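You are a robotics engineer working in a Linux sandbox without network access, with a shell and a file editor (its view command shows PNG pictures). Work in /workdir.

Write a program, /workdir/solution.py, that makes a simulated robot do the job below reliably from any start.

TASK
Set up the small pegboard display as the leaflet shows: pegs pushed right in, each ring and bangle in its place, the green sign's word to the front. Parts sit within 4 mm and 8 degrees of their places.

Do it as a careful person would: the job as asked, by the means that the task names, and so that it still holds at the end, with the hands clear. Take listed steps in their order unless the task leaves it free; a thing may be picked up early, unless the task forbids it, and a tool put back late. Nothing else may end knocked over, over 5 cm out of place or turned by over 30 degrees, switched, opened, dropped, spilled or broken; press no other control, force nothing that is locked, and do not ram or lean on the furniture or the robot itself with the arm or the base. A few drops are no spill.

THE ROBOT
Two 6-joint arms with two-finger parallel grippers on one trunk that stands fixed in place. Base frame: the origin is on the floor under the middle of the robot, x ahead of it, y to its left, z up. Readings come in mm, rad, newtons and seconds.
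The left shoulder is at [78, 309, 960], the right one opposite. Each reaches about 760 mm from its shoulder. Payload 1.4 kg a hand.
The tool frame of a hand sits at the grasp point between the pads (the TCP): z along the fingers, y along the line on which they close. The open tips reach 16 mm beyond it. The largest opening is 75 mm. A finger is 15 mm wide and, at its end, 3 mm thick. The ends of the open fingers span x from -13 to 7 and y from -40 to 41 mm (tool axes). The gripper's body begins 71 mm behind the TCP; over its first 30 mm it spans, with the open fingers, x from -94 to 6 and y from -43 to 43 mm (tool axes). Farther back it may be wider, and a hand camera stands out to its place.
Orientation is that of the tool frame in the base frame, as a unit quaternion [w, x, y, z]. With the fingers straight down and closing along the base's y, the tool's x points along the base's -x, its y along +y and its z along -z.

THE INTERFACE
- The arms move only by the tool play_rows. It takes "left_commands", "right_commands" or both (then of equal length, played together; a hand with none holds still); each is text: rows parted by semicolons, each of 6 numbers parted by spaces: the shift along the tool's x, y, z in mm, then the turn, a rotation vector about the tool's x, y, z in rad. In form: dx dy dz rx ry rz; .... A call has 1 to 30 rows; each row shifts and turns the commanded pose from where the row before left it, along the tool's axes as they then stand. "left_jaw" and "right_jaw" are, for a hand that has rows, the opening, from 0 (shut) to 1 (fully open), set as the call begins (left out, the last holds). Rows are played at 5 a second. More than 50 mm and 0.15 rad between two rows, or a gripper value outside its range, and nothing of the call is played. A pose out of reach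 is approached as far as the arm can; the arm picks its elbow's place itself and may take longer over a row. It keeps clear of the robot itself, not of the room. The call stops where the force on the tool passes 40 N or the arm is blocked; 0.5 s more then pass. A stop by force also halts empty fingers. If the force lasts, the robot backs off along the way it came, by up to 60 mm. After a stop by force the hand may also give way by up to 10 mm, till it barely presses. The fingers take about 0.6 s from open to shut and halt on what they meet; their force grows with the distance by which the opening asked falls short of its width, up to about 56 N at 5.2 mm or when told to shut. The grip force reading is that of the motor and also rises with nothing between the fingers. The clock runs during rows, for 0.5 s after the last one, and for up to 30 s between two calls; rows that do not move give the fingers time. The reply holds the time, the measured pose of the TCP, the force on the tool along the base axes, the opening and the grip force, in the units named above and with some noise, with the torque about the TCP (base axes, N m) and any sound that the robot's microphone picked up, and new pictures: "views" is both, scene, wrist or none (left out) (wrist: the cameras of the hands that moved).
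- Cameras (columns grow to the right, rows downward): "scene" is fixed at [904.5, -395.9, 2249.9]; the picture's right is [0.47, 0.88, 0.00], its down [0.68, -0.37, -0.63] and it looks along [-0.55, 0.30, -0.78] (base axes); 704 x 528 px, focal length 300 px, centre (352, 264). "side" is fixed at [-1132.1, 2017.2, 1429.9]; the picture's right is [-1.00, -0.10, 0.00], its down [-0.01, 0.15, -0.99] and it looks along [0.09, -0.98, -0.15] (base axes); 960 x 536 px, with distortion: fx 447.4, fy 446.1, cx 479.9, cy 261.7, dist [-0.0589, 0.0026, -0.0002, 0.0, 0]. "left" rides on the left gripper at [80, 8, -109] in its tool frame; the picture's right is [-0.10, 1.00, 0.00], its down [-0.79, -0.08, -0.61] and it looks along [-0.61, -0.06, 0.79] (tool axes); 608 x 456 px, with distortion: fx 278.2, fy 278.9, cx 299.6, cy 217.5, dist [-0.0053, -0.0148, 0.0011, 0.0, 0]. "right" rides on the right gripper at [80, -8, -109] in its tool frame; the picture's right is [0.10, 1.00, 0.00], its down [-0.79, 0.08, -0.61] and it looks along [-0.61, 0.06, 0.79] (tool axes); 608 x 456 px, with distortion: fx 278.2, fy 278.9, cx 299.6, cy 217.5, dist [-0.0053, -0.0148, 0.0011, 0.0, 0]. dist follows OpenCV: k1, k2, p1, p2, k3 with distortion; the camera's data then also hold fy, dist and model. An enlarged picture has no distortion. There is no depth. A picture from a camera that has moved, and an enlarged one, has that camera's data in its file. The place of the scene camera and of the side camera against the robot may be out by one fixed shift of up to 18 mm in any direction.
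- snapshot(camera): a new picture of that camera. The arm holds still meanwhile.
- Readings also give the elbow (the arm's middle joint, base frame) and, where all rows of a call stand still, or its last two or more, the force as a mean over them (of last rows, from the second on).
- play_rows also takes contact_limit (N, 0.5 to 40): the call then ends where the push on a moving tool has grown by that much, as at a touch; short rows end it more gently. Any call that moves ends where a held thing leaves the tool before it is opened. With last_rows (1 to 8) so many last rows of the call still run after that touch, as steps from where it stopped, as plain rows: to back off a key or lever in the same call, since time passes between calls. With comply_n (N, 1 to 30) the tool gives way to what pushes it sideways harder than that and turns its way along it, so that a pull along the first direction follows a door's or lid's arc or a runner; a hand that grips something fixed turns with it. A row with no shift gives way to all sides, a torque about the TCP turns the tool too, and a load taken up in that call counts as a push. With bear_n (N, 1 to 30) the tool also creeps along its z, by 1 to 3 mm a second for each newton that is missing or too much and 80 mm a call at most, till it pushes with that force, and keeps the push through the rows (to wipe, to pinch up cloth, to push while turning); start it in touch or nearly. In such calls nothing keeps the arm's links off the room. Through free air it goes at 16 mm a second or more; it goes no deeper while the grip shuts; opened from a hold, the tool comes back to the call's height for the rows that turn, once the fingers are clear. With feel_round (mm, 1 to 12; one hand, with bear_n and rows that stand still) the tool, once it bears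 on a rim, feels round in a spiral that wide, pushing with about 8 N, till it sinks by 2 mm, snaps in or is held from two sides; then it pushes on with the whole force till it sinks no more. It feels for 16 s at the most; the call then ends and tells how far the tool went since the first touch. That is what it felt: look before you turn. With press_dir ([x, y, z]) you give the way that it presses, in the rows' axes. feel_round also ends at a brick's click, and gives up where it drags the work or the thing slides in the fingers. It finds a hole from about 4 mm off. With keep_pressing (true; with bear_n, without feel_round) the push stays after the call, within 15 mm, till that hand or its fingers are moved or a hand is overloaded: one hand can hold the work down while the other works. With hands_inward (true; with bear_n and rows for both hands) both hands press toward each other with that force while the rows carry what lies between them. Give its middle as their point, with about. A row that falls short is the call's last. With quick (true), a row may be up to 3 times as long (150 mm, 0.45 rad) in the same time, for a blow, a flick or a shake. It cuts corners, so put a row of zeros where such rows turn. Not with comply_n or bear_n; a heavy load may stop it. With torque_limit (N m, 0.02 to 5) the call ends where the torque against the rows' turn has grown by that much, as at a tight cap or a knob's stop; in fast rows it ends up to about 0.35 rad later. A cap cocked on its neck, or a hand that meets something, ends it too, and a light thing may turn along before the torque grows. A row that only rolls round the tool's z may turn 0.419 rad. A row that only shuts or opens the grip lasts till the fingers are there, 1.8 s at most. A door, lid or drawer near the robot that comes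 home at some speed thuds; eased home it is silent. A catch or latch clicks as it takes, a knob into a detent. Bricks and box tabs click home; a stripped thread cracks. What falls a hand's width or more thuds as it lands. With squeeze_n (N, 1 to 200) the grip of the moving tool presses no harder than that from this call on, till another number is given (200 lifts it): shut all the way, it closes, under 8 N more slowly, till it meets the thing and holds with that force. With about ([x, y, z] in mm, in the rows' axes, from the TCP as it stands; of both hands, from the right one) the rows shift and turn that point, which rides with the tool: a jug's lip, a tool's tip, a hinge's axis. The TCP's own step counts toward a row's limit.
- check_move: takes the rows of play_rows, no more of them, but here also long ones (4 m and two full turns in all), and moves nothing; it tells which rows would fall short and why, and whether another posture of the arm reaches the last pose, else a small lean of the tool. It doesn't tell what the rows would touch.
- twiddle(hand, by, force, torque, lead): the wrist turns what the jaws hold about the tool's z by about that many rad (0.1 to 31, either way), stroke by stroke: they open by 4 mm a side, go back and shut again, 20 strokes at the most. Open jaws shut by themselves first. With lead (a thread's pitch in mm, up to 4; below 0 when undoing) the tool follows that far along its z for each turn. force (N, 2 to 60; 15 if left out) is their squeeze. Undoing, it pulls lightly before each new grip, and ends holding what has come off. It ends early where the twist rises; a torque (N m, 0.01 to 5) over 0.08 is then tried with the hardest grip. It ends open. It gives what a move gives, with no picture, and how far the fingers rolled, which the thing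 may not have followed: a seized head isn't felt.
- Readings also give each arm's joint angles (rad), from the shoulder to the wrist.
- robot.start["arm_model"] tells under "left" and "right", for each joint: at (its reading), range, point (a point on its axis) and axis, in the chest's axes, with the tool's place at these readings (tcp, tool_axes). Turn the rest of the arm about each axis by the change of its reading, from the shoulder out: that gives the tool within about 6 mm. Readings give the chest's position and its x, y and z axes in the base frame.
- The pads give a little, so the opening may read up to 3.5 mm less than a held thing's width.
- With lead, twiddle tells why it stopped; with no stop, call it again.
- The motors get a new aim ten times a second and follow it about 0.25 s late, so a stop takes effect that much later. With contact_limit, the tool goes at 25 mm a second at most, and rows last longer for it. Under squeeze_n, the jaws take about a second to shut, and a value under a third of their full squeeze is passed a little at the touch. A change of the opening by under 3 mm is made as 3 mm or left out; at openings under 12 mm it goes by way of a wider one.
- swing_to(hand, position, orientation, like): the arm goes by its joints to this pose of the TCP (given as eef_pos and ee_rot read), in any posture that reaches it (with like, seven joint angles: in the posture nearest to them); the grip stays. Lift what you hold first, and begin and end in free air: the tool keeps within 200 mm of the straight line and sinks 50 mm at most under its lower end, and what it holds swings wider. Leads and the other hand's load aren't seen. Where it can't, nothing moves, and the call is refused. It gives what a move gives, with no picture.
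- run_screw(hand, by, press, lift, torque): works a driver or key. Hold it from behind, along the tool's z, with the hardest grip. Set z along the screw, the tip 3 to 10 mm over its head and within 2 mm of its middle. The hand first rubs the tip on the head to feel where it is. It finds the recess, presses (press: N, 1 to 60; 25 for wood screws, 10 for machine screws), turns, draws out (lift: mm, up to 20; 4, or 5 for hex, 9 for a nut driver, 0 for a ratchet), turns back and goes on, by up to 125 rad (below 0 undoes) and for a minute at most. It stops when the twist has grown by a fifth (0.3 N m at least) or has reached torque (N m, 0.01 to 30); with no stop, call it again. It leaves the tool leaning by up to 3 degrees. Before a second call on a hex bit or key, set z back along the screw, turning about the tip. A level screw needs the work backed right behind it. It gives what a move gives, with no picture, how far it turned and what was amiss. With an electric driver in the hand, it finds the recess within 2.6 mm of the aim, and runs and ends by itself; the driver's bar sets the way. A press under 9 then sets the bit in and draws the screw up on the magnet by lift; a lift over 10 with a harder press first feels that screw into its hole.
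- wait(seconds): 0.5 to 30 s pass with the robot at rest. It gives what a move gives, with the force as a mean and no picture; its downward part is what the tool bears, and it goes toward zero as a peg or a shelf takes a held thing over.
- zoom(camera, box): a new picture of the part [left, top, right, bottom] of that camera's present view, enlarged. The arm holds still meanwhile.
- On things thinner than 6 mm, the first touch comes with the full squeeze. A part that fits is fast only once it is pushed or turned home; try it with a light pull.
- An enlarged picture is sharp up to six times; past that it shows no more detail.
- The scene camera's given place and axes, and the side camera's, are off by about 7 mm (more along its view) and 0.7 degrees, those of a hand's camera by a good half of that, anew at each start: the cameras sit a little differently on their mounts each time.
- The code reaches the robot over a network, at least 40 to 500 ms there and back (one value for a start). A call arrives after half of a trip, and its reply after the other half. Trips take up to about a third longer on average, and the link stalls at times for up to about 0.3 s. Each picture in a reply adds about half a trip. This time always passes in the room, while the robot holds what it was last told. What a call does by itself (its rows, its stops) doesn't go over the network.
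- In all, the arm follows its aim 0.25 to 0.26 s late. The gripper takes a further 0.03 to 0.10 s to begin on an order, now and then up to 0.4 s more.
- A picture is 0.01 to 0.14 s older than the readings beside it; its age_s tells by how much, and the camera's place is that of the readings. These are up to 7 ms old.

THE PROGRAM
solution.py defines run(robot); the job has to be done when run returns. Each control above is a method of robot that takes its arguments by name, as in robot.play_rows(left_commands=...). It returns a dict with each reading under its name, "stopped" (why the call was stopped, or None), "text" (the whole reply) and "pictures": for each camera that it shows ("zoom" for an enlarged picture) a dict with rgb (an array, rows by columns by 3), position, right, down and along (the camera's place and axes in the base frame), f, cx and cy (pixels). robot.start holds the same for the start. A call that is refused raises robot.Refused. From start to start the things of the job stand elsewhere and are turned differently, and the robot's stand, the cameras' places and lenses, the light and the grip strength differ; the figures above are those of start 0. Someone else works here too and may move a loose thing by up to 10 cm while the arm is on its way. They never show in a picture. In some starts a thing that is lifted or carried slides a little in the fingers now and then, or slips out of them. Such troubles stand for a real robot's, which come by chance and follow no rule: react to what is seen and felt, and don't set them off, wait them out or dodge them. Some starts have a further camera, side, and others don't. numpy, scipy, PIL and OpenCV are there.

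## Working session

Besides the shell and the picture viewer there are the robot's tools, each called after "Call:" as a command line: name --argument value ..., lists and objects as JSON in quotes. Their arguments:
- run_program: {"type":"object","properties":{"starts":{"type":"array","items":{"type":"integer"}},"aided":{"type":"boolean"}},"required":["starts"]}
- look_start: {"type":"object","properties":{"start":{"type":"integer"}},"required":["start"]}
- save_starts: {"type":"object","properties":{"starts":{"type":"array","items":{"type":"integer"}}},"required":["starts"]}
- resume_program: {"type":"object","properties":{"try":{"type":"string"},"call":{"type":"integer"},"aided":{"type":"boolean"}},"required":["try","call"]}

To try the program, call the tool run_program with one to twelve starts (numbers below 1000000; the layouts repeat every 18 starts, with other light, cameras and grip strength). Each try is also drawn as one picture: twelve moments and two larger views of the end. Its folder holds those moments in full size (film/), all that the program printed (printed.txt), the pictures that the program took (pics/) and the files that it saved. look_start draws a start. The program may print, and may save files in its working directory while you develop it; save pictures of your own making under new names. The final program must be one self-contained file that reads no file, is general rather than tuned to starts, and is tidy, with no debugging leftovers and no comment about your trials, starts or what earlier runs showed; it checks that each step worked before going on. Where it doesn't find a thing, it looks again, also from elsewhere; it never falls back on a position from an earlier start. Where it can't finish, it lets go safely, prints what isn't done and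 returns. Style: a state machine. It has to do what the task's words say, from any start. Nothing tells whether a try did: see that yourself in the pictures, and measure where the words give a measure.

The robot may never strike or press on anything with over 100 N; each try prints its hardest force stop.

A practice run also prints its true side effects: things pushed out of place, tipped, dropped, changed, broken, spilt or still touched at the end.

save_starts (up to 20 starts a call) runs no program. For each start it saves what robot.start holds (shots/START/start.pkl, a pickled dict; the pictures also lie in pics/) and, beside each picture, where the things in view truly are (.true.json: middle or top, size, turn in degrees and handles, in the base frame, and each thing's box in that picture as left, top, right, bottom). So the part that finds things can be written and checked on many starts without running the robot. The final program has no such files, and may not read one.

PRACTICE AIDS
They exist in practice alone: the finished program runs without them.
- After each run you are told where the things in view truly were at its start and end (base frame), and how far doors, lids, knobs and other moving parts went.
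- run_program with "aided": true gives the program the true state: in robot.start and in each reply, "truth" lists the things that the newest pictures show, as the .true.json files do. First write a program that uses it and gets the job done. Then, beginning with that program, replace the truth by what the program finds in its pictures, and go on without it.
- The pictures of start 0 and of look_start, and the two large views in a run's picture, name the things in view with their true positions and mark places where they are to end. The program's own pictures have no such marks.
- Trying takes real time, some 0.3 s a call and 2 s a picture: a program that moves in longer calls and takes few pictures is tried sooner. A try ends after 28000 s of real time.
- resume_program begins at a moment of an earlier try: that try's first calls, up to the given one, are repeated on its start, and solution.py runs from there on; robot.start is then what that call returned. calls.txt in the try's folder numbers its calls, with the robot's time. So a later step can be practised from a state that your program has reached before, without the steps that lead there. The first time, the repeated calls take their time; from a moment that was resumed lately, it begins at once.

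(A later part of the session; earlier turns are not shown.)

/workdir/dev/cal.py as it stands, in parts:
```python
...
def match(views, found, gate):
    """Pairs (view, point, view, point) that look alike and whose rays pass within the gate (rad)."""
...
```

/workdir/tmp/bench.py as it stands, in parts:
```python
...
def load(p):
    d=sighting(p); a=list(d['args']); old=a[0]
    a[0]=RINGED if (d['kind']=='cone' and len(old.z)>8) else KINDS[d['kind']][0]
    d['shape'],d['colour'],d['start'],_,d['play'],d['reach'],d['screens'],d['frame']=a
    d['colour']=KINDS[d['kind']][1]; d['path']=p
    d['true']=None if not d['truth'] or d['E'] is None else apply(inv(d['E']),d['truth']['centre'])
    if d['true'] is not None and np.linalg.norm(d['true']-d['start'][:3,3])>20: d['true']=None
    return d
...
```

View /workdir/start0/pics/000_right.png

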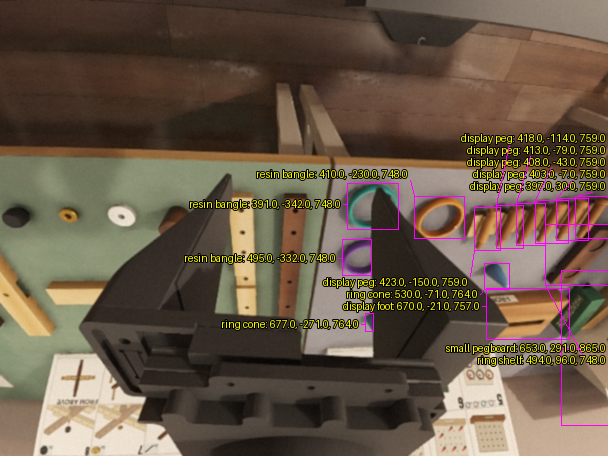

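View /workdir/start0/pics/000_scene.png

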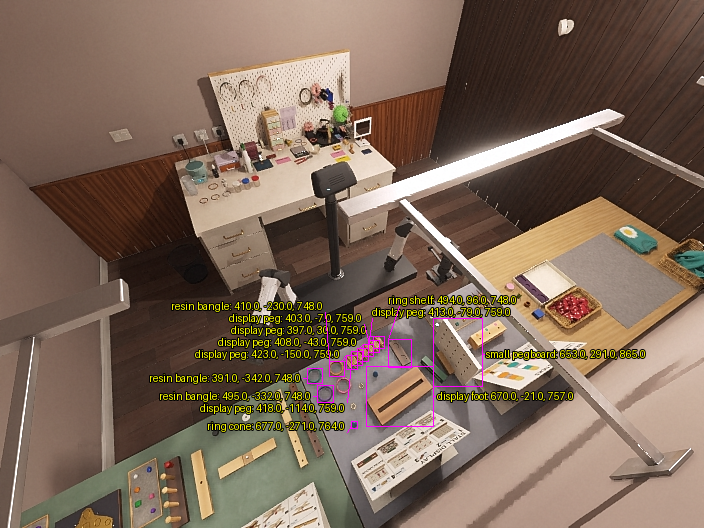

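```bash
cd /workdir/tmp; cat > rt.py <<'EOT'
"ring tilt history"
import pickle,sys,glob,re,numpy as np
for f in sorted(sum([glob.glob('/workdir/runs/%s*'%p) for p in sys.argv[1:]],[])):
    states=[(int(m[1]),m[2]+' '+m[3]) for m in (re.match(r'\[(\d+)\] ([A-Z_]+) (\w*)',l) for l in open(f+'/log.txt')) if m]
    out=[];prev={}
    for e in pickle.load(open(f+'/log.pkl','rb')):
        tr=e['r'].get('truth') or []
        cones=[t for t in tr if t['name']=='ring cone' and 'centre' in t]
        for t in tr:
            if t['name']=='wide band ring' and 'centre' in t:
                c=[k for k in cones if np.linalg.norm(np.subtract(k['centre'],t['centre']))<16]
                if not c: continue
                st=[s for n,s in states if n<e['n']][-1]
                nplaced=sum(1 for n,s in states if n<e['n'] and s=='PLACE ring')
                if 'ring' not in st and 'cone' not in st: continue
                if t['centre'][2]>850 and t['centre'][2]<860 and 'CHECK cone' not in st and 'PLACE cone' not in st: continue
                key='%s %d/%d'%(st[:2]+st[st.index(' ')+1],t.get('tilt',0),c[0].get('tilt',0))
                if not out or out[-1][1]!=key: out.append((e['n'],key))
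    print(f[-8:],' '.join('%d:%s'%o if o[1][:3] in('CHr','CHc') else o[1] for o in out))
EOT
python rt.py 070
```

```text
start121 PLr 2/0 PLr 1/0 PLr 2/0 PLr 1/0 PLr 2/0 PLr 0/0 874:CHr 0/0 PIc 0/0 PIc 1/0 PIc 0/1 CAc 0/1 PLc 1/1 PLc 2/2 PLc 3/3 PLc 4/3 910:CHc 4/3 PLc 4/3 PLr 2/0 PLr 3/0 1056:CHr 3/0 PIc 3/0 PIc 4/0 CAc 4/0 PLc 4/3 PLc 22/18 PLc 4/3 PLc 5/4 PLc 4/3 PLc 5/4 PLc 4/3 PLc 5/4 PLc 4/3 PLc 4/4 PLc 4/3 PLc 4/4 PLc 4/3 PLc 4/4 PLc 4/3 PLc 3/4 PLc 4/3 PLc 4/4 PLc 4/3 PLc 4/4 PLc 4/3 PLc 4/4 PLc 4/3 PLc 4/4 PLc 4/3 PLc 5/3 PLc 4/3 PLc 5/3 PLc 4/3 PLc 5/3 1095:CHc 4/3 1095:CHc 5/3 1096:CHc 4/3 1096:CHc 5/3 1097:CHc 4/3 1097:CHc 5/3
start122 PLr 1/0 PLr 2/0 PLr 1/0 PLr 2/0 937:CHr 2/0 PIc 2/0 PIc 2/1 CAc 2/0 PLc 4/2 PLc 5/2 PLc 6/2 PLc 10/3 979:CHc 10/3 PLc 10/3 PLr 0/0 PLr 1/0 1058:CHr 1/0 PIc 1/0 PIc 1/1 PIc 1/0 CAc 1/0 PLc 11/10 PLc 10/3 PLc 4/4 PLc 10/3 PLc 4/4 PLc 10/3 PLc 4/4 PLc 10/3 PLc 4/4 PLc 10/3 PLc 4/4 PLc 10/3 PLc 4/4 PLc 10/3 PLc 4/3 PLc 10/3 PLc 4/4 PLc 10/3 PLc 4/4 PLc 10/3 PLc 4/4 PLc 10/3 PLc 4/4 PLc 10/3 PLc 4/4 PLc 10/3 PLc 4/4 PLc 10/3 PLc 4/4 PLc 10/3 PLc 4/4 PLc 10/3 PLc 5/4 PLc 10/3 PLc 4/4 PLc 10/3 PLc 5/4 PLc 10/3 PLc 5/4 PLc 10/3 PLc 5/5 PLc 10/3 PLc 5/4 PLc 10/4 PLc 5/4 PLc 10/3 PLc 5/4 PLc 10/3 PLc 5/4 PLc 10/3 PLc 4/4 PLc 10/3 PLc 4/4 PLc 10/3 PLc 4/4 PLc 10/3 PLc 4/4 PLc 10/3 PLc 4/4 PLc 10/4 PLc 4/4 PLc 10/4 PLc 4/3 PLc 10/3 PLc 4/3 PLc 10/3 PLc 4/3 PLc 10/3 1110:CHc 4/3 1110:CHc 10/3 1111:CHc 4/3 1111:CHc 10/3 1112:CHc 4/3 1112:CHc 10/3
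start123 PLr 1/0 796:CHr 1/0 PIc 1/0 PIc 2/0 CAc 2/0 PLc 5/3 PLc 5/2 PLc 5/3 PLc 5/2 PLc 6/2 PLc 6/3 PLc 6/2 PLc 6/3 PLc 7/3 856:CHc 7/3 PLc 7/3 PLr 1/0 PLr 0/0 PLr 1/0 953:CHr 1/0 PIc 1/0 PIc 2/0 CAc 2/0 PLc 7/3 PLc 2/4 PLc 7/3 PLc 2/3 PLc 7/3 PLc 2/3 PLc 7/3 PLc 2/3 PLc 7/3 PLc 3/4 PLc 7/3 PLc 3/4 PLc 7/3 PLc 3/4 PLc 7/3 PLc 3/3 PLc 7/3 PLc 3/3 PLc 7/3 PLc 3/4 PLc 7/3 PLc 3/4 PLc 7/3 PLc 3/4 PLc 7/3 PLc 4/4 PLc 7/3 PLc 4/4 PLc 7/3 PLc 4/4 PLc 7/3 PLc 4/4 PLc 7/3 PLc 4/4 PLc 7/3 PLc 4/4 PLc 7/3 PLc 4/3 PLc 7/3 PLc 4/4 PLc 7/3 PLc 4/3 PLc 7/3 PLc 4/3 PLc 7/4 PLc 4/3 PLc 7/4 PLc 5/3 PLc 7/4 PLc 4/4 PLc 7/4 PLc 4/4 PLc 7/4 PLc 4/4 997:CHc 7/4 997:CHc 4/4 998:CHc 7/4 998:CHc 4/4 999:CHc 7/4 999:CHc 4/4
start124 PLr 1/0 PLr 2/0 PLr 1/0 PLr 2/0 PLr 1/0 PLr 2/0 987:CHr 2/0 PIc 2/0 PIc 10/1 CAc 10/1 PLc 8/3 PLc 8/4 PLc 7/4 PLc 8/3 PLc 8/4 PLc 8/3 PLc 7/3 PLc 8/3 PLc 7/3 PLc 8/3 PLc 7/3 PLc 8/3 PLc 8/2 PLc 12/3 1048:CHc 12/3 PLc 12/3 PLr 2/0 1184:CHr 2/0 PIc 2/0 PIc 3/0 CAc 3/0 PLc 12/3 PLc 7/7 PLc 12/3 PLc 2/1 PLc 12/3 PLc 2/1 PLc 12/3 PLc 2/1 PLc 12/3 PLc 2/2 PLc 12/3 PLc 2/2 PLc 12/3 PLc 2/2 PLc 12/3 PLc 2/3 PLc 12/3 PLc 2/3 PLc 12/3 PLc 2/3 PLc 12/3 PLc 2/3 PLc 12/3 PLc 2/3 PLc 12/3 PLc 3/3 PLc 12/3 PLc 3/2 PLc 12/3 PLc 3/3 PLc 12/3 PLc 3/3 PLc 12/3 PLc 3/3 PLc 12/3 PLc 3/3 PLc 12/3 PLc 3/3 PLc 12/3 PLc 3/3 1222:CHc 12/3 1222:CHc 3/3 1223:CHc 12/3 1223:CHc 3/3 1224:CHc 12/3 1224:CHc 3/3
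start125 PLr 1/0 PLr 2/0 813:CHr 2/0 PIc 2/0 PIc 2/1 CAc 2/1 PLc 7/8 PLc 4/2 PLc 5/3 852:CHc 5/3 PLc 5/3 PLr 0/0 PLr 1/0 941:CHr 1/0 PIc 1/0 PIc 3/0 PIc 6/1 CAc 6/1 PLc 5/3 PLc 17/14 PLc 5/3 PLc 5/4 PLc 5/3 PLc 6/3 PLc 5/3 PLc 6/3 PLc 5/3 PLc 5/2 PLc 5/3 PLc 5/2 PLc 5/3 PLc 5/2 PLc 5/3 PLc 4/3 PLc 5/3 PLc 4/3 PLc 5/3 PLc 4/3 PLc 5/3 PLc 4/3 PLc 5/3 PLc 5/2 PLc 5/3 PLc 4/3 PLc 5/3 PLc 4/2 PLc 5/3 PLc 4/2 PLc 5/3 PLc 4/2 PLc 5/3 PLc 4/2 PLc 5/3 PLc 4/2 PLc 5/3 PLc 4/2 PLc 5/3 PLc 4/2 PLc 5/3 PLc 4/2 PLc 5/3 PLc 4/2 PLc 5/3 PLc 4/2 PLc 5/3 PLc 4/2 PLc 5/3 PLc 4/2 PLc 5/3 PLc 4/2 PLc 5/4 PLc 4/2 PLc 5/3 PLc 4/2 PLc 5/3 PLc 4/2 PLc 5/4 PLc 7/4 PLc 5/4 PLc 7/4 PLc 5/4 PLc 7/4 996:CHc 5/4 996:CHc 7/4 997:CHc 5/4 997:CHc 7/4 998:CHc 5/4 998:CHc 7/4 999:CHc 5/4 999:CHc 7/4 1000:CHc 5/4 1000:CHc 7/4
start126 PLr 0/0 PLr 1/0 PLr 0/0 PLr 1/0 PLr 0/0 862:CHr 0/0 PIc 0/0 PIc 1/1 CAc 1/1 PLc 8/5 PLc 2/3 PLc 3/4 PLc 2/3 PLc 2/4 PLc 2/3 PLc 2/4 PLc 2/3 905:CHc 2/3 PLr 1/0 PLr 2/0 PLr 1/0 1053:CHr 1/0 PIc 1/0 PIc 2/0 PIc 2/1 CAc 3/1 PLc 15/12 PLc 4/3 PLc 2/3 PLc 4/3 PLc 2/3 PLc 3/2 PLc 2/3 PLc 3/2 PLc 2/3 PLc 2/4 PLc 2/3 PLc 2/4 1105:CHc 2/4 1107:CHc 5/4
start127 PLr 1/0 PLr 2/0 PLr 3/0 PLr 1/0 779:CHr 1/0 PIc 1/0 PIc 1/1 PIc 2/1 CAc 2/1 PLc 2/3 PLc 3/2 PLc 3/3 PLc 2/2 PLc 3/3 PLc 2/2 PLc 2/3 PLc 2/2 PLc 2/3 PLc 2/2 PLc 3/2 PLc 2/2 PLc 3/3 PLc 4/3 833:CHc 4/3 PLr 1/0 880:CHr 1/0 PIc 1/0 PIc 4/0 PIc 4/1 CAc 4/1 PLc 4/3 PLc 27/27 PLc 4/3 PLc 4/2 PLc 4/3 PLc 4/2 PLc 4/3 PLc 4/2 PLc 4/3 PLc 3/1 PLc 4/3 PLc 4/1 PLc 4/3 PLc 4/1 PLc 4/3 PLc 4/2 PLc 4/3 PLc 4/2 PLc 4/3 PLc 4/2 PLc 4/3 PLc 4/4 PLc 4/3 PLc 4/4 PLc 4/3 PLc 3/3 PLc 4/3 PLc 4/4 PLc 4/3 PLc 4/4 PLc 4/3 PLc 5/3 PLc 3/3 PLc 4/3 PLc 3/3 PLc 4/3 PLc 3/3 PLc 5/3 PLc 3/3 PLc 4/3 PLc 3/3 PLc 5/3 924:CHc 5/3
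start128 PLr 1/0 PLr 2/0 813:CHr 2/0 PIc 2/0 PIc 1/0 PIc 2/0 CAc 2/0 PLc 5/5 PLc 5/4 PLc 5/5 PLc 6/5 PLc 3/2 PLc 4/3 862:CHc 4/3 PLc 4/3 PLr 1/0 945:CHr 1/0 PIc 1/0 PIc 3/0 PIc 2/0 PIc 3/0 CAc 3/0 PLc 4/3 PLc 13/13 PLc 4/3 PLc 5/3 PLc 4/3 PLc 5/3 PLc 4/3 PLc 5/3 PLc 4/3 PLc 5/3 PLc 4/3 PLc 5/3 PLc 4/3 PLc 5/3 PLc 4/3 PLc 5/2 PLc 4/3 PLc 5/2 PLc 4/3 PLc 5/2 PLc 4/3 PLc 5/2 PLc 4/3 PLc 5/2 PLc 4/3 PLc 7/2 PLc 4/3 PLc 7/2 PLc 4/3 PLc 6/2 PLc 4/3 PLc 6/2 PLc 4/3 PLc 6/1 PLc 4/3 PLc 6/1 PLc 4/3 PLc 6/1 PLc 4/3 PLc 6/1 PLc 4/3 PLc 6/1 PLc 4/3 PLc 6/1 PLc 4/3 PLc 6/2 PLc 4/3 PLc 6/2 PLc 4/3 PLc 6/2 PLc 4/3 PLc 7/2 PLc 4/3 PLc 7/2 PLc 4/3 PLc 7/2 PLc 4/3 PLc 7/2 PLc 4/3 PLc 7/2 PLc 4/3 PLc 7/2 PLc 4/3 PLc 7/2 PLc 4/3 PLc 8/2 PLc 4/3 PLc 8/2 PLc 4/3 PLc 8/2 PLc 4/3 PLc 8/2 PLc 4/3 PLc 8/2 PLc 4/3 PLc 8/2 PLc 4/3 PLc 8/3 PLc 4/3 PLc 8/3 PLc 4/3 PLc 8/3 1012:CHc 4/3 1012:CHc 8/3 1013:CHc 4/3 1013:CHc 8/3 1014:CHc 4/3 1014:CHc 8/3
```

```bash
cd /workdir; sed -n 1,330p dev/plan.py
```

```text
from find import *
from collections import Counter
#BEGIN


# ---------------------------------------------------------------- the things on the bench

SEAT = shift(8.25, 0, 106.5)
PEG_HOLES = [(3, 0), (3, 2), (2, 4), (0, 0), (0, 2), (0, 4)]
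BANGLE_HOLES = {"orange": (0, 0), "teal": (0, 2), "pink": (0, 4), "purple": (2, 4)}
LYING = turn("y", 90)
SHELF_PLACE = shift(-35.5, 45, -44)
RECESSES = [shift(0, y, 28.5) for y in (36, -36)]
RING_PLACE = shift(z=10.0)
SIGN_PLACE = shift(z=125.8)


def peg_place(hole):
    return pose(p=HOLES[hole]) @ shift(x=-30.5) @ LYING


def bangle_place(colour):
    return pose(p=HOLES[BANGLE_HOLES[colour]]) @ shift(-35.5, 0, -25) @ LYING


class Thing:
    """A part of the kit. It rides on its carrier, which is an arm or another thing, or lies on the bench."""

    def __init__(self, kind, T):
        self.kind, self.carrier, self.local = kind, None, T
        self.shape, self.colour = KINDS[kind][:2]
        self.family = "bangle" if self.shape is BANGLE else kind
        self.grip, self.seen, self.tried = None, 0, Counter()

    @property
    def pose(self):
        return self.local if self.carrier is None else self.carrier.pose @ self.local

    @property
    def holder(self):
        return self.carrier if isinstance(self.carrier, Arm) else None

    @property
    def toppled(self):
        return self.kind != "peg" and self.carrier is None and self.pose[2, 2] < 0.7

    @property
    def righting(self):
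        """Whether the thing has fallen over, or is held as it was taken up after that."""
        return self.toppled or (self.holder is not None and self.grip in RIGHTING.get(self.family, ()))

    def put(self, T, carrier=None):
        self.carrier, self.local = carrier, T if carrier is None else inv(carrier.pose) @ T

    def held_by(self):
        """The grip as it has been measured."""
        return Grip(inv(self.local), self.grip.opening, self.grip.width, places=self.grip.places)

    def solids(self, T=None):
        T = self.pose if T is None else T
        slices = {"peg": [(0, 7.2, 39), (-35, 9, 4)], "cone": [(-14, 14, 10), (5, 11.6, 9), (19, 6.5, 5)]}
        if self.kind in slices:
            return [Can(T @ shift(z=z), (r, r, h)) for z, r, h in slices[self.kind]]
        return [(Can if isinstance(self.shape, Turned) else Box)(T, self.shape.half)]

    def screens(self):
        """Solids that follow the thing's outline closely."""
        if self.kind == "cone":
            return [Can(self.pose @ shift(z=z), (r, r, 8)) for z, r in ((-16, 13.5), (0, 8.7), (16, 5.5))]
        if self.kind == "peg":
            return self.solids()
        if isinstance(self.shape, Turned):
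            return [Can(self.pose, self.shape.half).bored(self.shape.bore)]
        return [Box(self.pose, self.shape.half - 1)]

    def balls(self, T=None):
        T = self.pose if T is None else T
        return Box(T, self.shape.half).balls(max(self.shape.half.min(), self.shape.half.max() / 7, 9.0))

    def likes(self, step=15):
        """Turns that leave the thing as it is."""
        if isinstance(self.shape, Turned):
            return np.array([turn("z", a) for a in range(0, 360, step)])
        return np.array([FLAT, turn("z", 180)] if self.kind in ("board", "shelf") else [FLAT])


class Clutter:
    """Unknown things beside the mat: a flat-topped mound, steep-sided or sloping, over a mask of the bench."""
    ORIGIN = np.array([100.0, -700.0])
    GRID = ground(100, 1100, -700, 700, 4.0, TABLE)

    def __init__(self, mask, height, slope):
        inside, outside = (cv2.distanceTransform(np.uint8(m), cv2.DIST_L2, 5) * 4 for m in (mask, ~mask))
        self.away, self.top, self.slope = np.minimum(outside, 1e3) - inside, TABLE + height, np.radians(slope)
        self.low, self.high = np.array([0, -2e3, 0]), np.array([2e3, 2e3, self.top])

    def distance(self, points):
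        cell = np.clip(((points[..., :2] - self.ORIGIN) / 4).round().astype(int), 0, np.array(self.away.shape) - 1)
        side = self.away[cell[..., 0], cell[..., 1]] * np.sin(self.slope) + (points[..., 2] - TABLE) * np.cos(self.slope)
        return np.maximum(side, points[..., 2] - self.top)


class Bench:
    """What is known of the work place. The things are listed in the order in which they are mounted."""

    def __init__(self, things, views):
        self.things = things
        self.foot, self.board, self.shelf, self.sign = (self.all(k)[0] for k in ("foot", "board", "shelf", "sign"))
        self.put_in_order()
        self.racked = B = self.board.pose
        self.rack = Box(moved(turn("z", yaw_of(B)), [*apply(B, [0, 0, -100])[:2], TABLE + 20]), (44, 63, 21))
        self.cradle = self.cradle_under([peg.pose for peg in self.all("peg")])
        mat = votes(matted, Clutter.GRID, views, self.screens()) > 0.3
        for solid in self.solids(clutter=False):
            mat |= solid.distance(Clutter.GRID + 8 * UP) < (22 if solid.half.max() > 60 else 12)
        rest = cv2.morphologyEx(np.uint8(~mat), cv2.MORPH_OPEN, np.ones((4, 4), np.uint8))
        patches = cv2.connectedComponents(cv2.erode(1 - rest, np.ones((3, 3), np.uint8)), connectivity=4)[1]
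        bench = patches == patches[tuple(np.int32((self.foot.pose[:2, 3] - Clutter.ORIGIN) / 4))]
        rest = cv2.dilate(np.uint8(bench), np.ones((3, 3), np.uint8)) == 0
        behind = Clutter.GRID[..., 0] > self.foot.pose[0, 3] + 70
        self.clutter = [Clutter(rest, 28, 90), Clutter(rest & behind, 230, 65)]

    def put_in_order(self):
        """The pegs nearest the display go first, before the upper ones hang over them; each cone gets the nearer ring."""
        pegs = sorted(self.all("peg"), key=lambda peg: -peg.pose[:2, 3] @ (1, 0.35))
        cones, rings = sorted(self.all("cone"), key=lambda cone: -cone.pose[1, 3]), self.all("ring")
        rings = min(rings, rings[::-1], key=lambda r: sum(np.sum((a.pose - b.pose)[:3, 3] ** 2) for a, b in zip(r, cones)))
        self.things = [self.foot, self.board, *pegs, self.shelf, rings[0], cones[0], rings[1], cones[1],
                       *self.all("bangle"), self.sign]

    @staticmethod
    def cradle_under(pegs):
        axis = unit(np.median([T[:3, 2] for T in pegs], 0) * [1, 1, 0])
        frame = turn("z", np.degrees(np.arctan2(axis[1], axis[0])))
        places = apply(inv(frame), [T[:3, 3] for T in pegs])
        middle = [np.median(places[:, 0]) - 4, (places[:, 1].min() + places[:, 1].max()) / 2, TABLE + 8]
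        return Box(frame @ pose(p=middle), (22, max(np.ptp(places[:, 1]) / 2 + 24, 115), 8))

    def all(self, family):
        return [t for t in self.things if t.family == family]

    def riders(self, thing):
        """The thing with all that rides on it."""
        return [thing] + [r for t in self.things if t.carrier is thing for r in self.riders(t)]

    def solids(self, *without, clutter=True):
        """All obstacles but for some things, their riders and what the hands hold."""
        skip = [r for t in list(without) + [t for t in self.things if t.holder] for r in self.riders(t)]
        found = [s for t in self.things if t not in skip for s in t.solids()]
        return found + [self.rack, self.cradle] + (self.clutter if clutter else [])

    def screens(self, *without, size=60):
        """The robot's platform and the things from some size on, which may hide something from a camera."""
        return TRUNK[:1] + [s for t in self.things if t not in without and t.shape.half.max() > size for s in t.screens()]


# ---------------------------------------------------------------- ways to hold the things

FINGER = np.array([(6, -71), (6, 16), (-7, 16), (-21, -10), (-40, -34), (-63, -52)], float)


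def section(pitch, depth):
    """Of a leaning finger: the height over the TCP and the extent of its cut at a depth above its lowest point."""
    x, _, z = apply(hand(0, pitch), np.insert(FINGER, 1, 0, axis=1)).T
    low = int(np.argmin(z))
    back = np.interp(z[low] + depth, z[low::-1], x[low::-1])
    front = np.interp(z[low] + depth, z[low:], x[low:])
    return z[low] + depth, max(back, x[low] - 16), front


class Grip:
    """A pose of the tool in a thing's frame, the opening to come with, the width to expect, and a cost."""

    def __init__(self, T, opening, width, cost=0.0, picks=True, places=True, squeeze=200):
        self.pose, self.opening, self.width, self.cost = T, opening, width, cost
        self.picks, self.places, self.squeeze = picks, places, squeeze


def pinch(point, heading, pitch, depth):
    """The tool pose whose pads are centred on a point and reach by the depth below it."""
    height, back, front = section(pitch, depth)
    return pose(p=point) @ turn("z", heading) @ shift(-(back + front) / 2, 0, -height) @ hand(0, pitch)


def slot_depth(pitch):
    """How deep a leaning finger goes into the foot's slot before it comes near the walls."""
    return max(d for d in np.arange(3, 10, 0.25) if np.ptp(section(pitch, d)[1:]) < 15.2)


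GRIPS = {
    "foot": [Grip(pinch((8.25, y, 17), h, p, slot_depth(p)), 34, 19.3, 0.6 + abs(p - 30) / 60)
             for y in (-140.3, 140.3) for h in (0, 180) for p in (0, 15, 30, 45, 52)]
    + [Grip(pinch((x, y, 11), h, p, 9), width + 12, width, abs(y) / 200 + abs(p - 30) / 60)
       for x, width in ((-31.8, 61.4), (40.1, 44.8)) for y in (0, -50, 50, -95, 95) for h in (-90, 90) for p in (15, 30, 45)],
    "board": [Grip(shift(0, y * side, 103.5) @ hand(-90 * side, p), 50, 18, (y / 35) ** 2 + abs(p - 45) / 40, side > 0)
              for side in (1, -1)
              for y, p in [(y, p) for y in (0, 12, 24, 36) for p in (30, 40, 48, 55)] + [(24, 62), (36, 62), (46, 69)]],
    "sign": [Grip(pinch((0, y * np.sign(h), 10), h, p, 12), 48, 31.5, abs(y) / 60 + abs(p - 35) / 50)
             for y in (0, -22, -44) for h in (-90, 90) for p in (0, 20, 35, 45, 52)]
    + [Grip(pinch((0, y, 22 - depth), h, p, depth), 40, 31.5, 4 - depth / 5, places=False)
       for y in (0, -56, 56) for h in (-90, 90) for p in (10, 40) for depth in (2.2, 4.5)],
    "shelf": [Grip(pinch((0, y, 1), -90, p, 6.5), 64, 50, abs(y) / 100 + abs(p - 20) / 60, places=False)
              for y in (0, -45, 45) for p in (-15, 0, 20, 40)]
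    + [Grip(pinch((0, y, 4), -90, p, 4), 57, 50, 3.0, places=False) for y in (0, -62, 62) for p in (0, 30)]
    + [Grip(shift(-8, 0, 0) @ hand(h, 90, r) @ shift(z=-8), 34, 17, abs(h) / 50, picks=False)
       for h in (0, -15, 15, -30, 30, -45, 45) for r in (-90, 90)]
    + [Grip(shift(-4, 63, 0) @ hand(h, 90, r) @ shift(z=-10), 34, 17, 1.0, picks=False)
       for h in (-75, -55, -35) for r in (-90, 90)],
    "peg": [Grip(inv(LYING) @ pinch((31.5, 0, 0), h, p, 7), 22, 9.8, abs(p) / 25 + h / 60, places=False)
            for h, p in [(0, p) for p in (-20, -10, 0, 10, 20, 30, 40)] + [(180, 10), (180, 35)]]
    + [Grip(shift(z=-34.5) @ turn("y", a) @ shift(z=-8), 30, 18, abs(a + 22) / 50, picks=False) for a in (-10, -21, -32, -43, -54)],
    "cone": [Grip(pinch((0, 0, -14.5), 0, p, 4.5), 40, 28, abs(abs(p) - 36) / 100) for p in (-42, -39, -36, -30, -20, 15, 30, 44)]
    + [Grip(pinch((0, 0, z + 3), 0, p, 3), 34, 21 - 0.54 * z, 1.5 + z / 8, places=False, squeeze=20)
       for z, p in ((-6, 44), (-6, 50), (0, 40), (0, 47), (0, 54), (6, 44), (6, 51), (6, 58), (10, 61))],
    "ring": [Grip(pinch((0, 0, 0), 0, p, 3.2), 36, 22.7, abs(p - 22) / 40 + max(p - 30, 0) / 10) for p in (-12, 0, 12, 22, 30, 37, 45)],
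    "bangle": [Grip(pinch((0, y, 0), 0, p, 5), 22, 6, abs(p - 15) / 50) for y in (-34, 34) for p in (-15, 0, 15, 30, 42)],
}
# For things that have fallen over.
RIGHTING = {
    "sign": [Grip(turn("y", a) @ pinch((0, y, 6), h, p, 10), width + 16, width, abs(p - 20) / 50, places=False)
             for a, width in ((90, 44.6), (180, 31.5), (270, 44.6)) for y in (-50, 50) for h in (-90, 90) for p in (0, 20, 40)],
    "shelf": [Grip(turn("y", 180) @ g.pose, g.opening, g.width, g.cost, places=False) if g.picks else g for g in GRIPS["shelf"]],
    "cone": [Grip(shift(z=-16) @ hand(0, p) @ shift(z=-10), 40, 27.5, places=False) for p in (-69, -63, -57, 64, 70, 76)],
    "ring": [Grip(hand(0, p) @ shift(z=-12), 36, 22.7, places=False) for p in (-80, -70, 70, 80, 90)],
}
# Round things that are being righted are let go leaning on their rims, by these angles, and then fall upright.
LEANS = {"cone": (-24, -18, 18, 24), "ring": (-48, -38, 38, 48)}
ABOVE = [(0, 0, 24), (0, 0, 58)]
BACK = [(30, 0, 0), (48, 0, 22)]


class Station:
    """Where a thing lies or is to go: its poses, and the shifts by which it leaves them, the nearest first.

    The empty hand leaves by the hovers: each goes back along the fingers, toward the robot, and up.
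    A thing that is put in aslant also passes through a tilt."""

    def __init__(self, poses, way, hovers=ABOVE, costs=0.0, tilt=None):
        self.poses, self.way, self.hovers = np.reshape(poses, (-1, 4, 4)), np.array(way, float), hovers
        self.costs, self.tilts = costs + np.zeros(len(self.poses)), [] if tilt is None else [tilt]

    def stops(self, tool):
        """All poses through which a tool passes, its pose at the station first."""
        return np.array([tool, *self.backed(tool)] + [T @ tool for T in [pose(p=d) for d in self.way] + self.tilts])

    def backed(self, tool):
        """Tool poses drawn back from the thing."""
        poses = np.array([tool] * len(self.hovers))
        for T, (back, near, up) in zip(poses, self.hovers):
            T[..., :3, 3] += [-near, 0, up] - back * T[..., :3, 2]
        return poses


def lying(thing, T=None):
    """The station from which a thing is picked up."""
    T = thing.pose if T is None else T
    if thing.kind == "peg":
        place = np.maximum(T[:3, 3], [-np.inf, -np.inf, TABLE + 9.5])
        return Station(moved(turn("z", np.degrees(np.arctan2(T[1, 2], T[0, 2]))) @ LYING, place), [20 * UP, 55 * UP])
    if thing.kind == "board":
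        return Station(T @ thing.likes(), [42 * UP, 52 * UP], [(0, 0, 34), (0, 10, 50)])
    return Station(T @ thing.likes(), [20 * UP, 60 * UP])


def resting(thing, T):
    """The station at which a thing is set down at T."""
    station = lying(thing, T)
    if not thing.righting or thing.kind not in LEANS:
        return station
    rims = [(shift(np.sign(a) * thing.shape.r[0], 0, thing.shape.z[0]), a) for a in LEANS[thing.kind]]
    return Station([station.poses @ rim @ turn("y", a) @ inv(rim) for rim, a in rims], station.way)


def side_of(T):
    """1 if the display at T is turned so that the left arm reaches along its top, -1 if the right arm does."""
    return 1 if yaw_of(T) > -14 else -1


def destination(thing, T, board):
    """The station of a thing's place T in a display whose board has the given pose."""
    front, up = -board[:3, 0], board[:3, 2]
    if thing.kind == "board":
        tilt = T @ shift(z=-82) @ turn("x", -3 * side_of(T)) @ turn("y", -10) @ shift(z=117) @ inv(T)
        return Station(T, [38 * up, 50 * up + 25 * front], [(0, 0, 32), (10, 20, 42)], tilt=tilt)
    if thing.kind == "sign":
        tilt = T @ shift(z=-4) @ turn("y", -13) @ shift(z=22) @ inv(T)
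        return Station(T, [20 * up, 28 * up + 20 * front], [(0, 0, 20), (10, 6, 30)], tilt=tilt)
    poses, costs = T @ thing.likes(5 if thing.holder else 15), 0.0
    if thing.kind == "ring":
        return Station(poses, [26 * UP, 45 * UP], [(0, 0, 24), (0, 0, 45)])
    if thing.family == "bangle":
        # A peg droops in its hole, and so does what hangs on it.
        poses = shift(*T[:3, 3] - UP) @ pose(rot(-0.05 * board[:3, 1])) @ shift(*-T[:3, 3]) @ poses
        poses = np.vstack([poses, poses @ turn("x", 180)])
    if thing.kind == "shelf":
        # A level hand is hard to come by, so the shelf may come down with its front edge a little higher.
        tilts, edge = np.array([0, 3, 6]), pose(board[:3, :3], T[:3, 3] - 25 * front)
        poses, costs = np.vstack([edge @ turn("y", a) @ inv(edge) @ poses for a in tilts]), np.repeat(tilts / 10, 2)
    way = {"peg": [(22, 0), (36, 14)], "shelf": [(0, 14), (14, 45)], "cone": [(0, 9), (32, 11)],
           "bangle": [(0, 9), (52, 10)]}[thing.family]
    return Station(poses, [a * front + b * up for a, b in way], BACK, costs)


def source(bench, thing):
    """The station from which a thing is taken, and the grips for that."""
    if thing.toppled:
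        return lying(thing), RIGHTING[thing.family]
    if thing.carrier is None:
        return lying(thing), [g for g in GRIPS[thing.family] if g.picks and (g.places or len(bench.riders(thing)) == 1)]
    return destination(thing, thing.pose, bench.board.pose), [g for g in GRIPS[thing.family] if g.places]


def stretch(q):
    """Cost of a nearly straight elbow, with which small moves turn out badly."""
    return 5 * np.maximum(1.05 - q[..., 2], 0) + 1.2 * np.maximum(1.35 - q[..., 2], 0)


def rate(arm, grips, station, solids, ease=0.0):
    """Cost of each grip (rows) at each pose of a station (columns); infinite where it cannot be used.

    With an ease of 1 no margins are left."""
    tools = station.poses[None] @ np.array([g.pose for g in grips])[:, None]
    costs = np.full(tools.shape[:2], np.inf)
    index = np.argwhere(arm.room(arm.solve(tools)) > 0.03 * (1 - ease))
    if not len(index):
        return costs
    tools = tools[tuple(index.T)]
    stops = station.stops(tools)
    q = arm.solve(stops)
    room = arm.room(q).min(0) + 0.035 * ease
```

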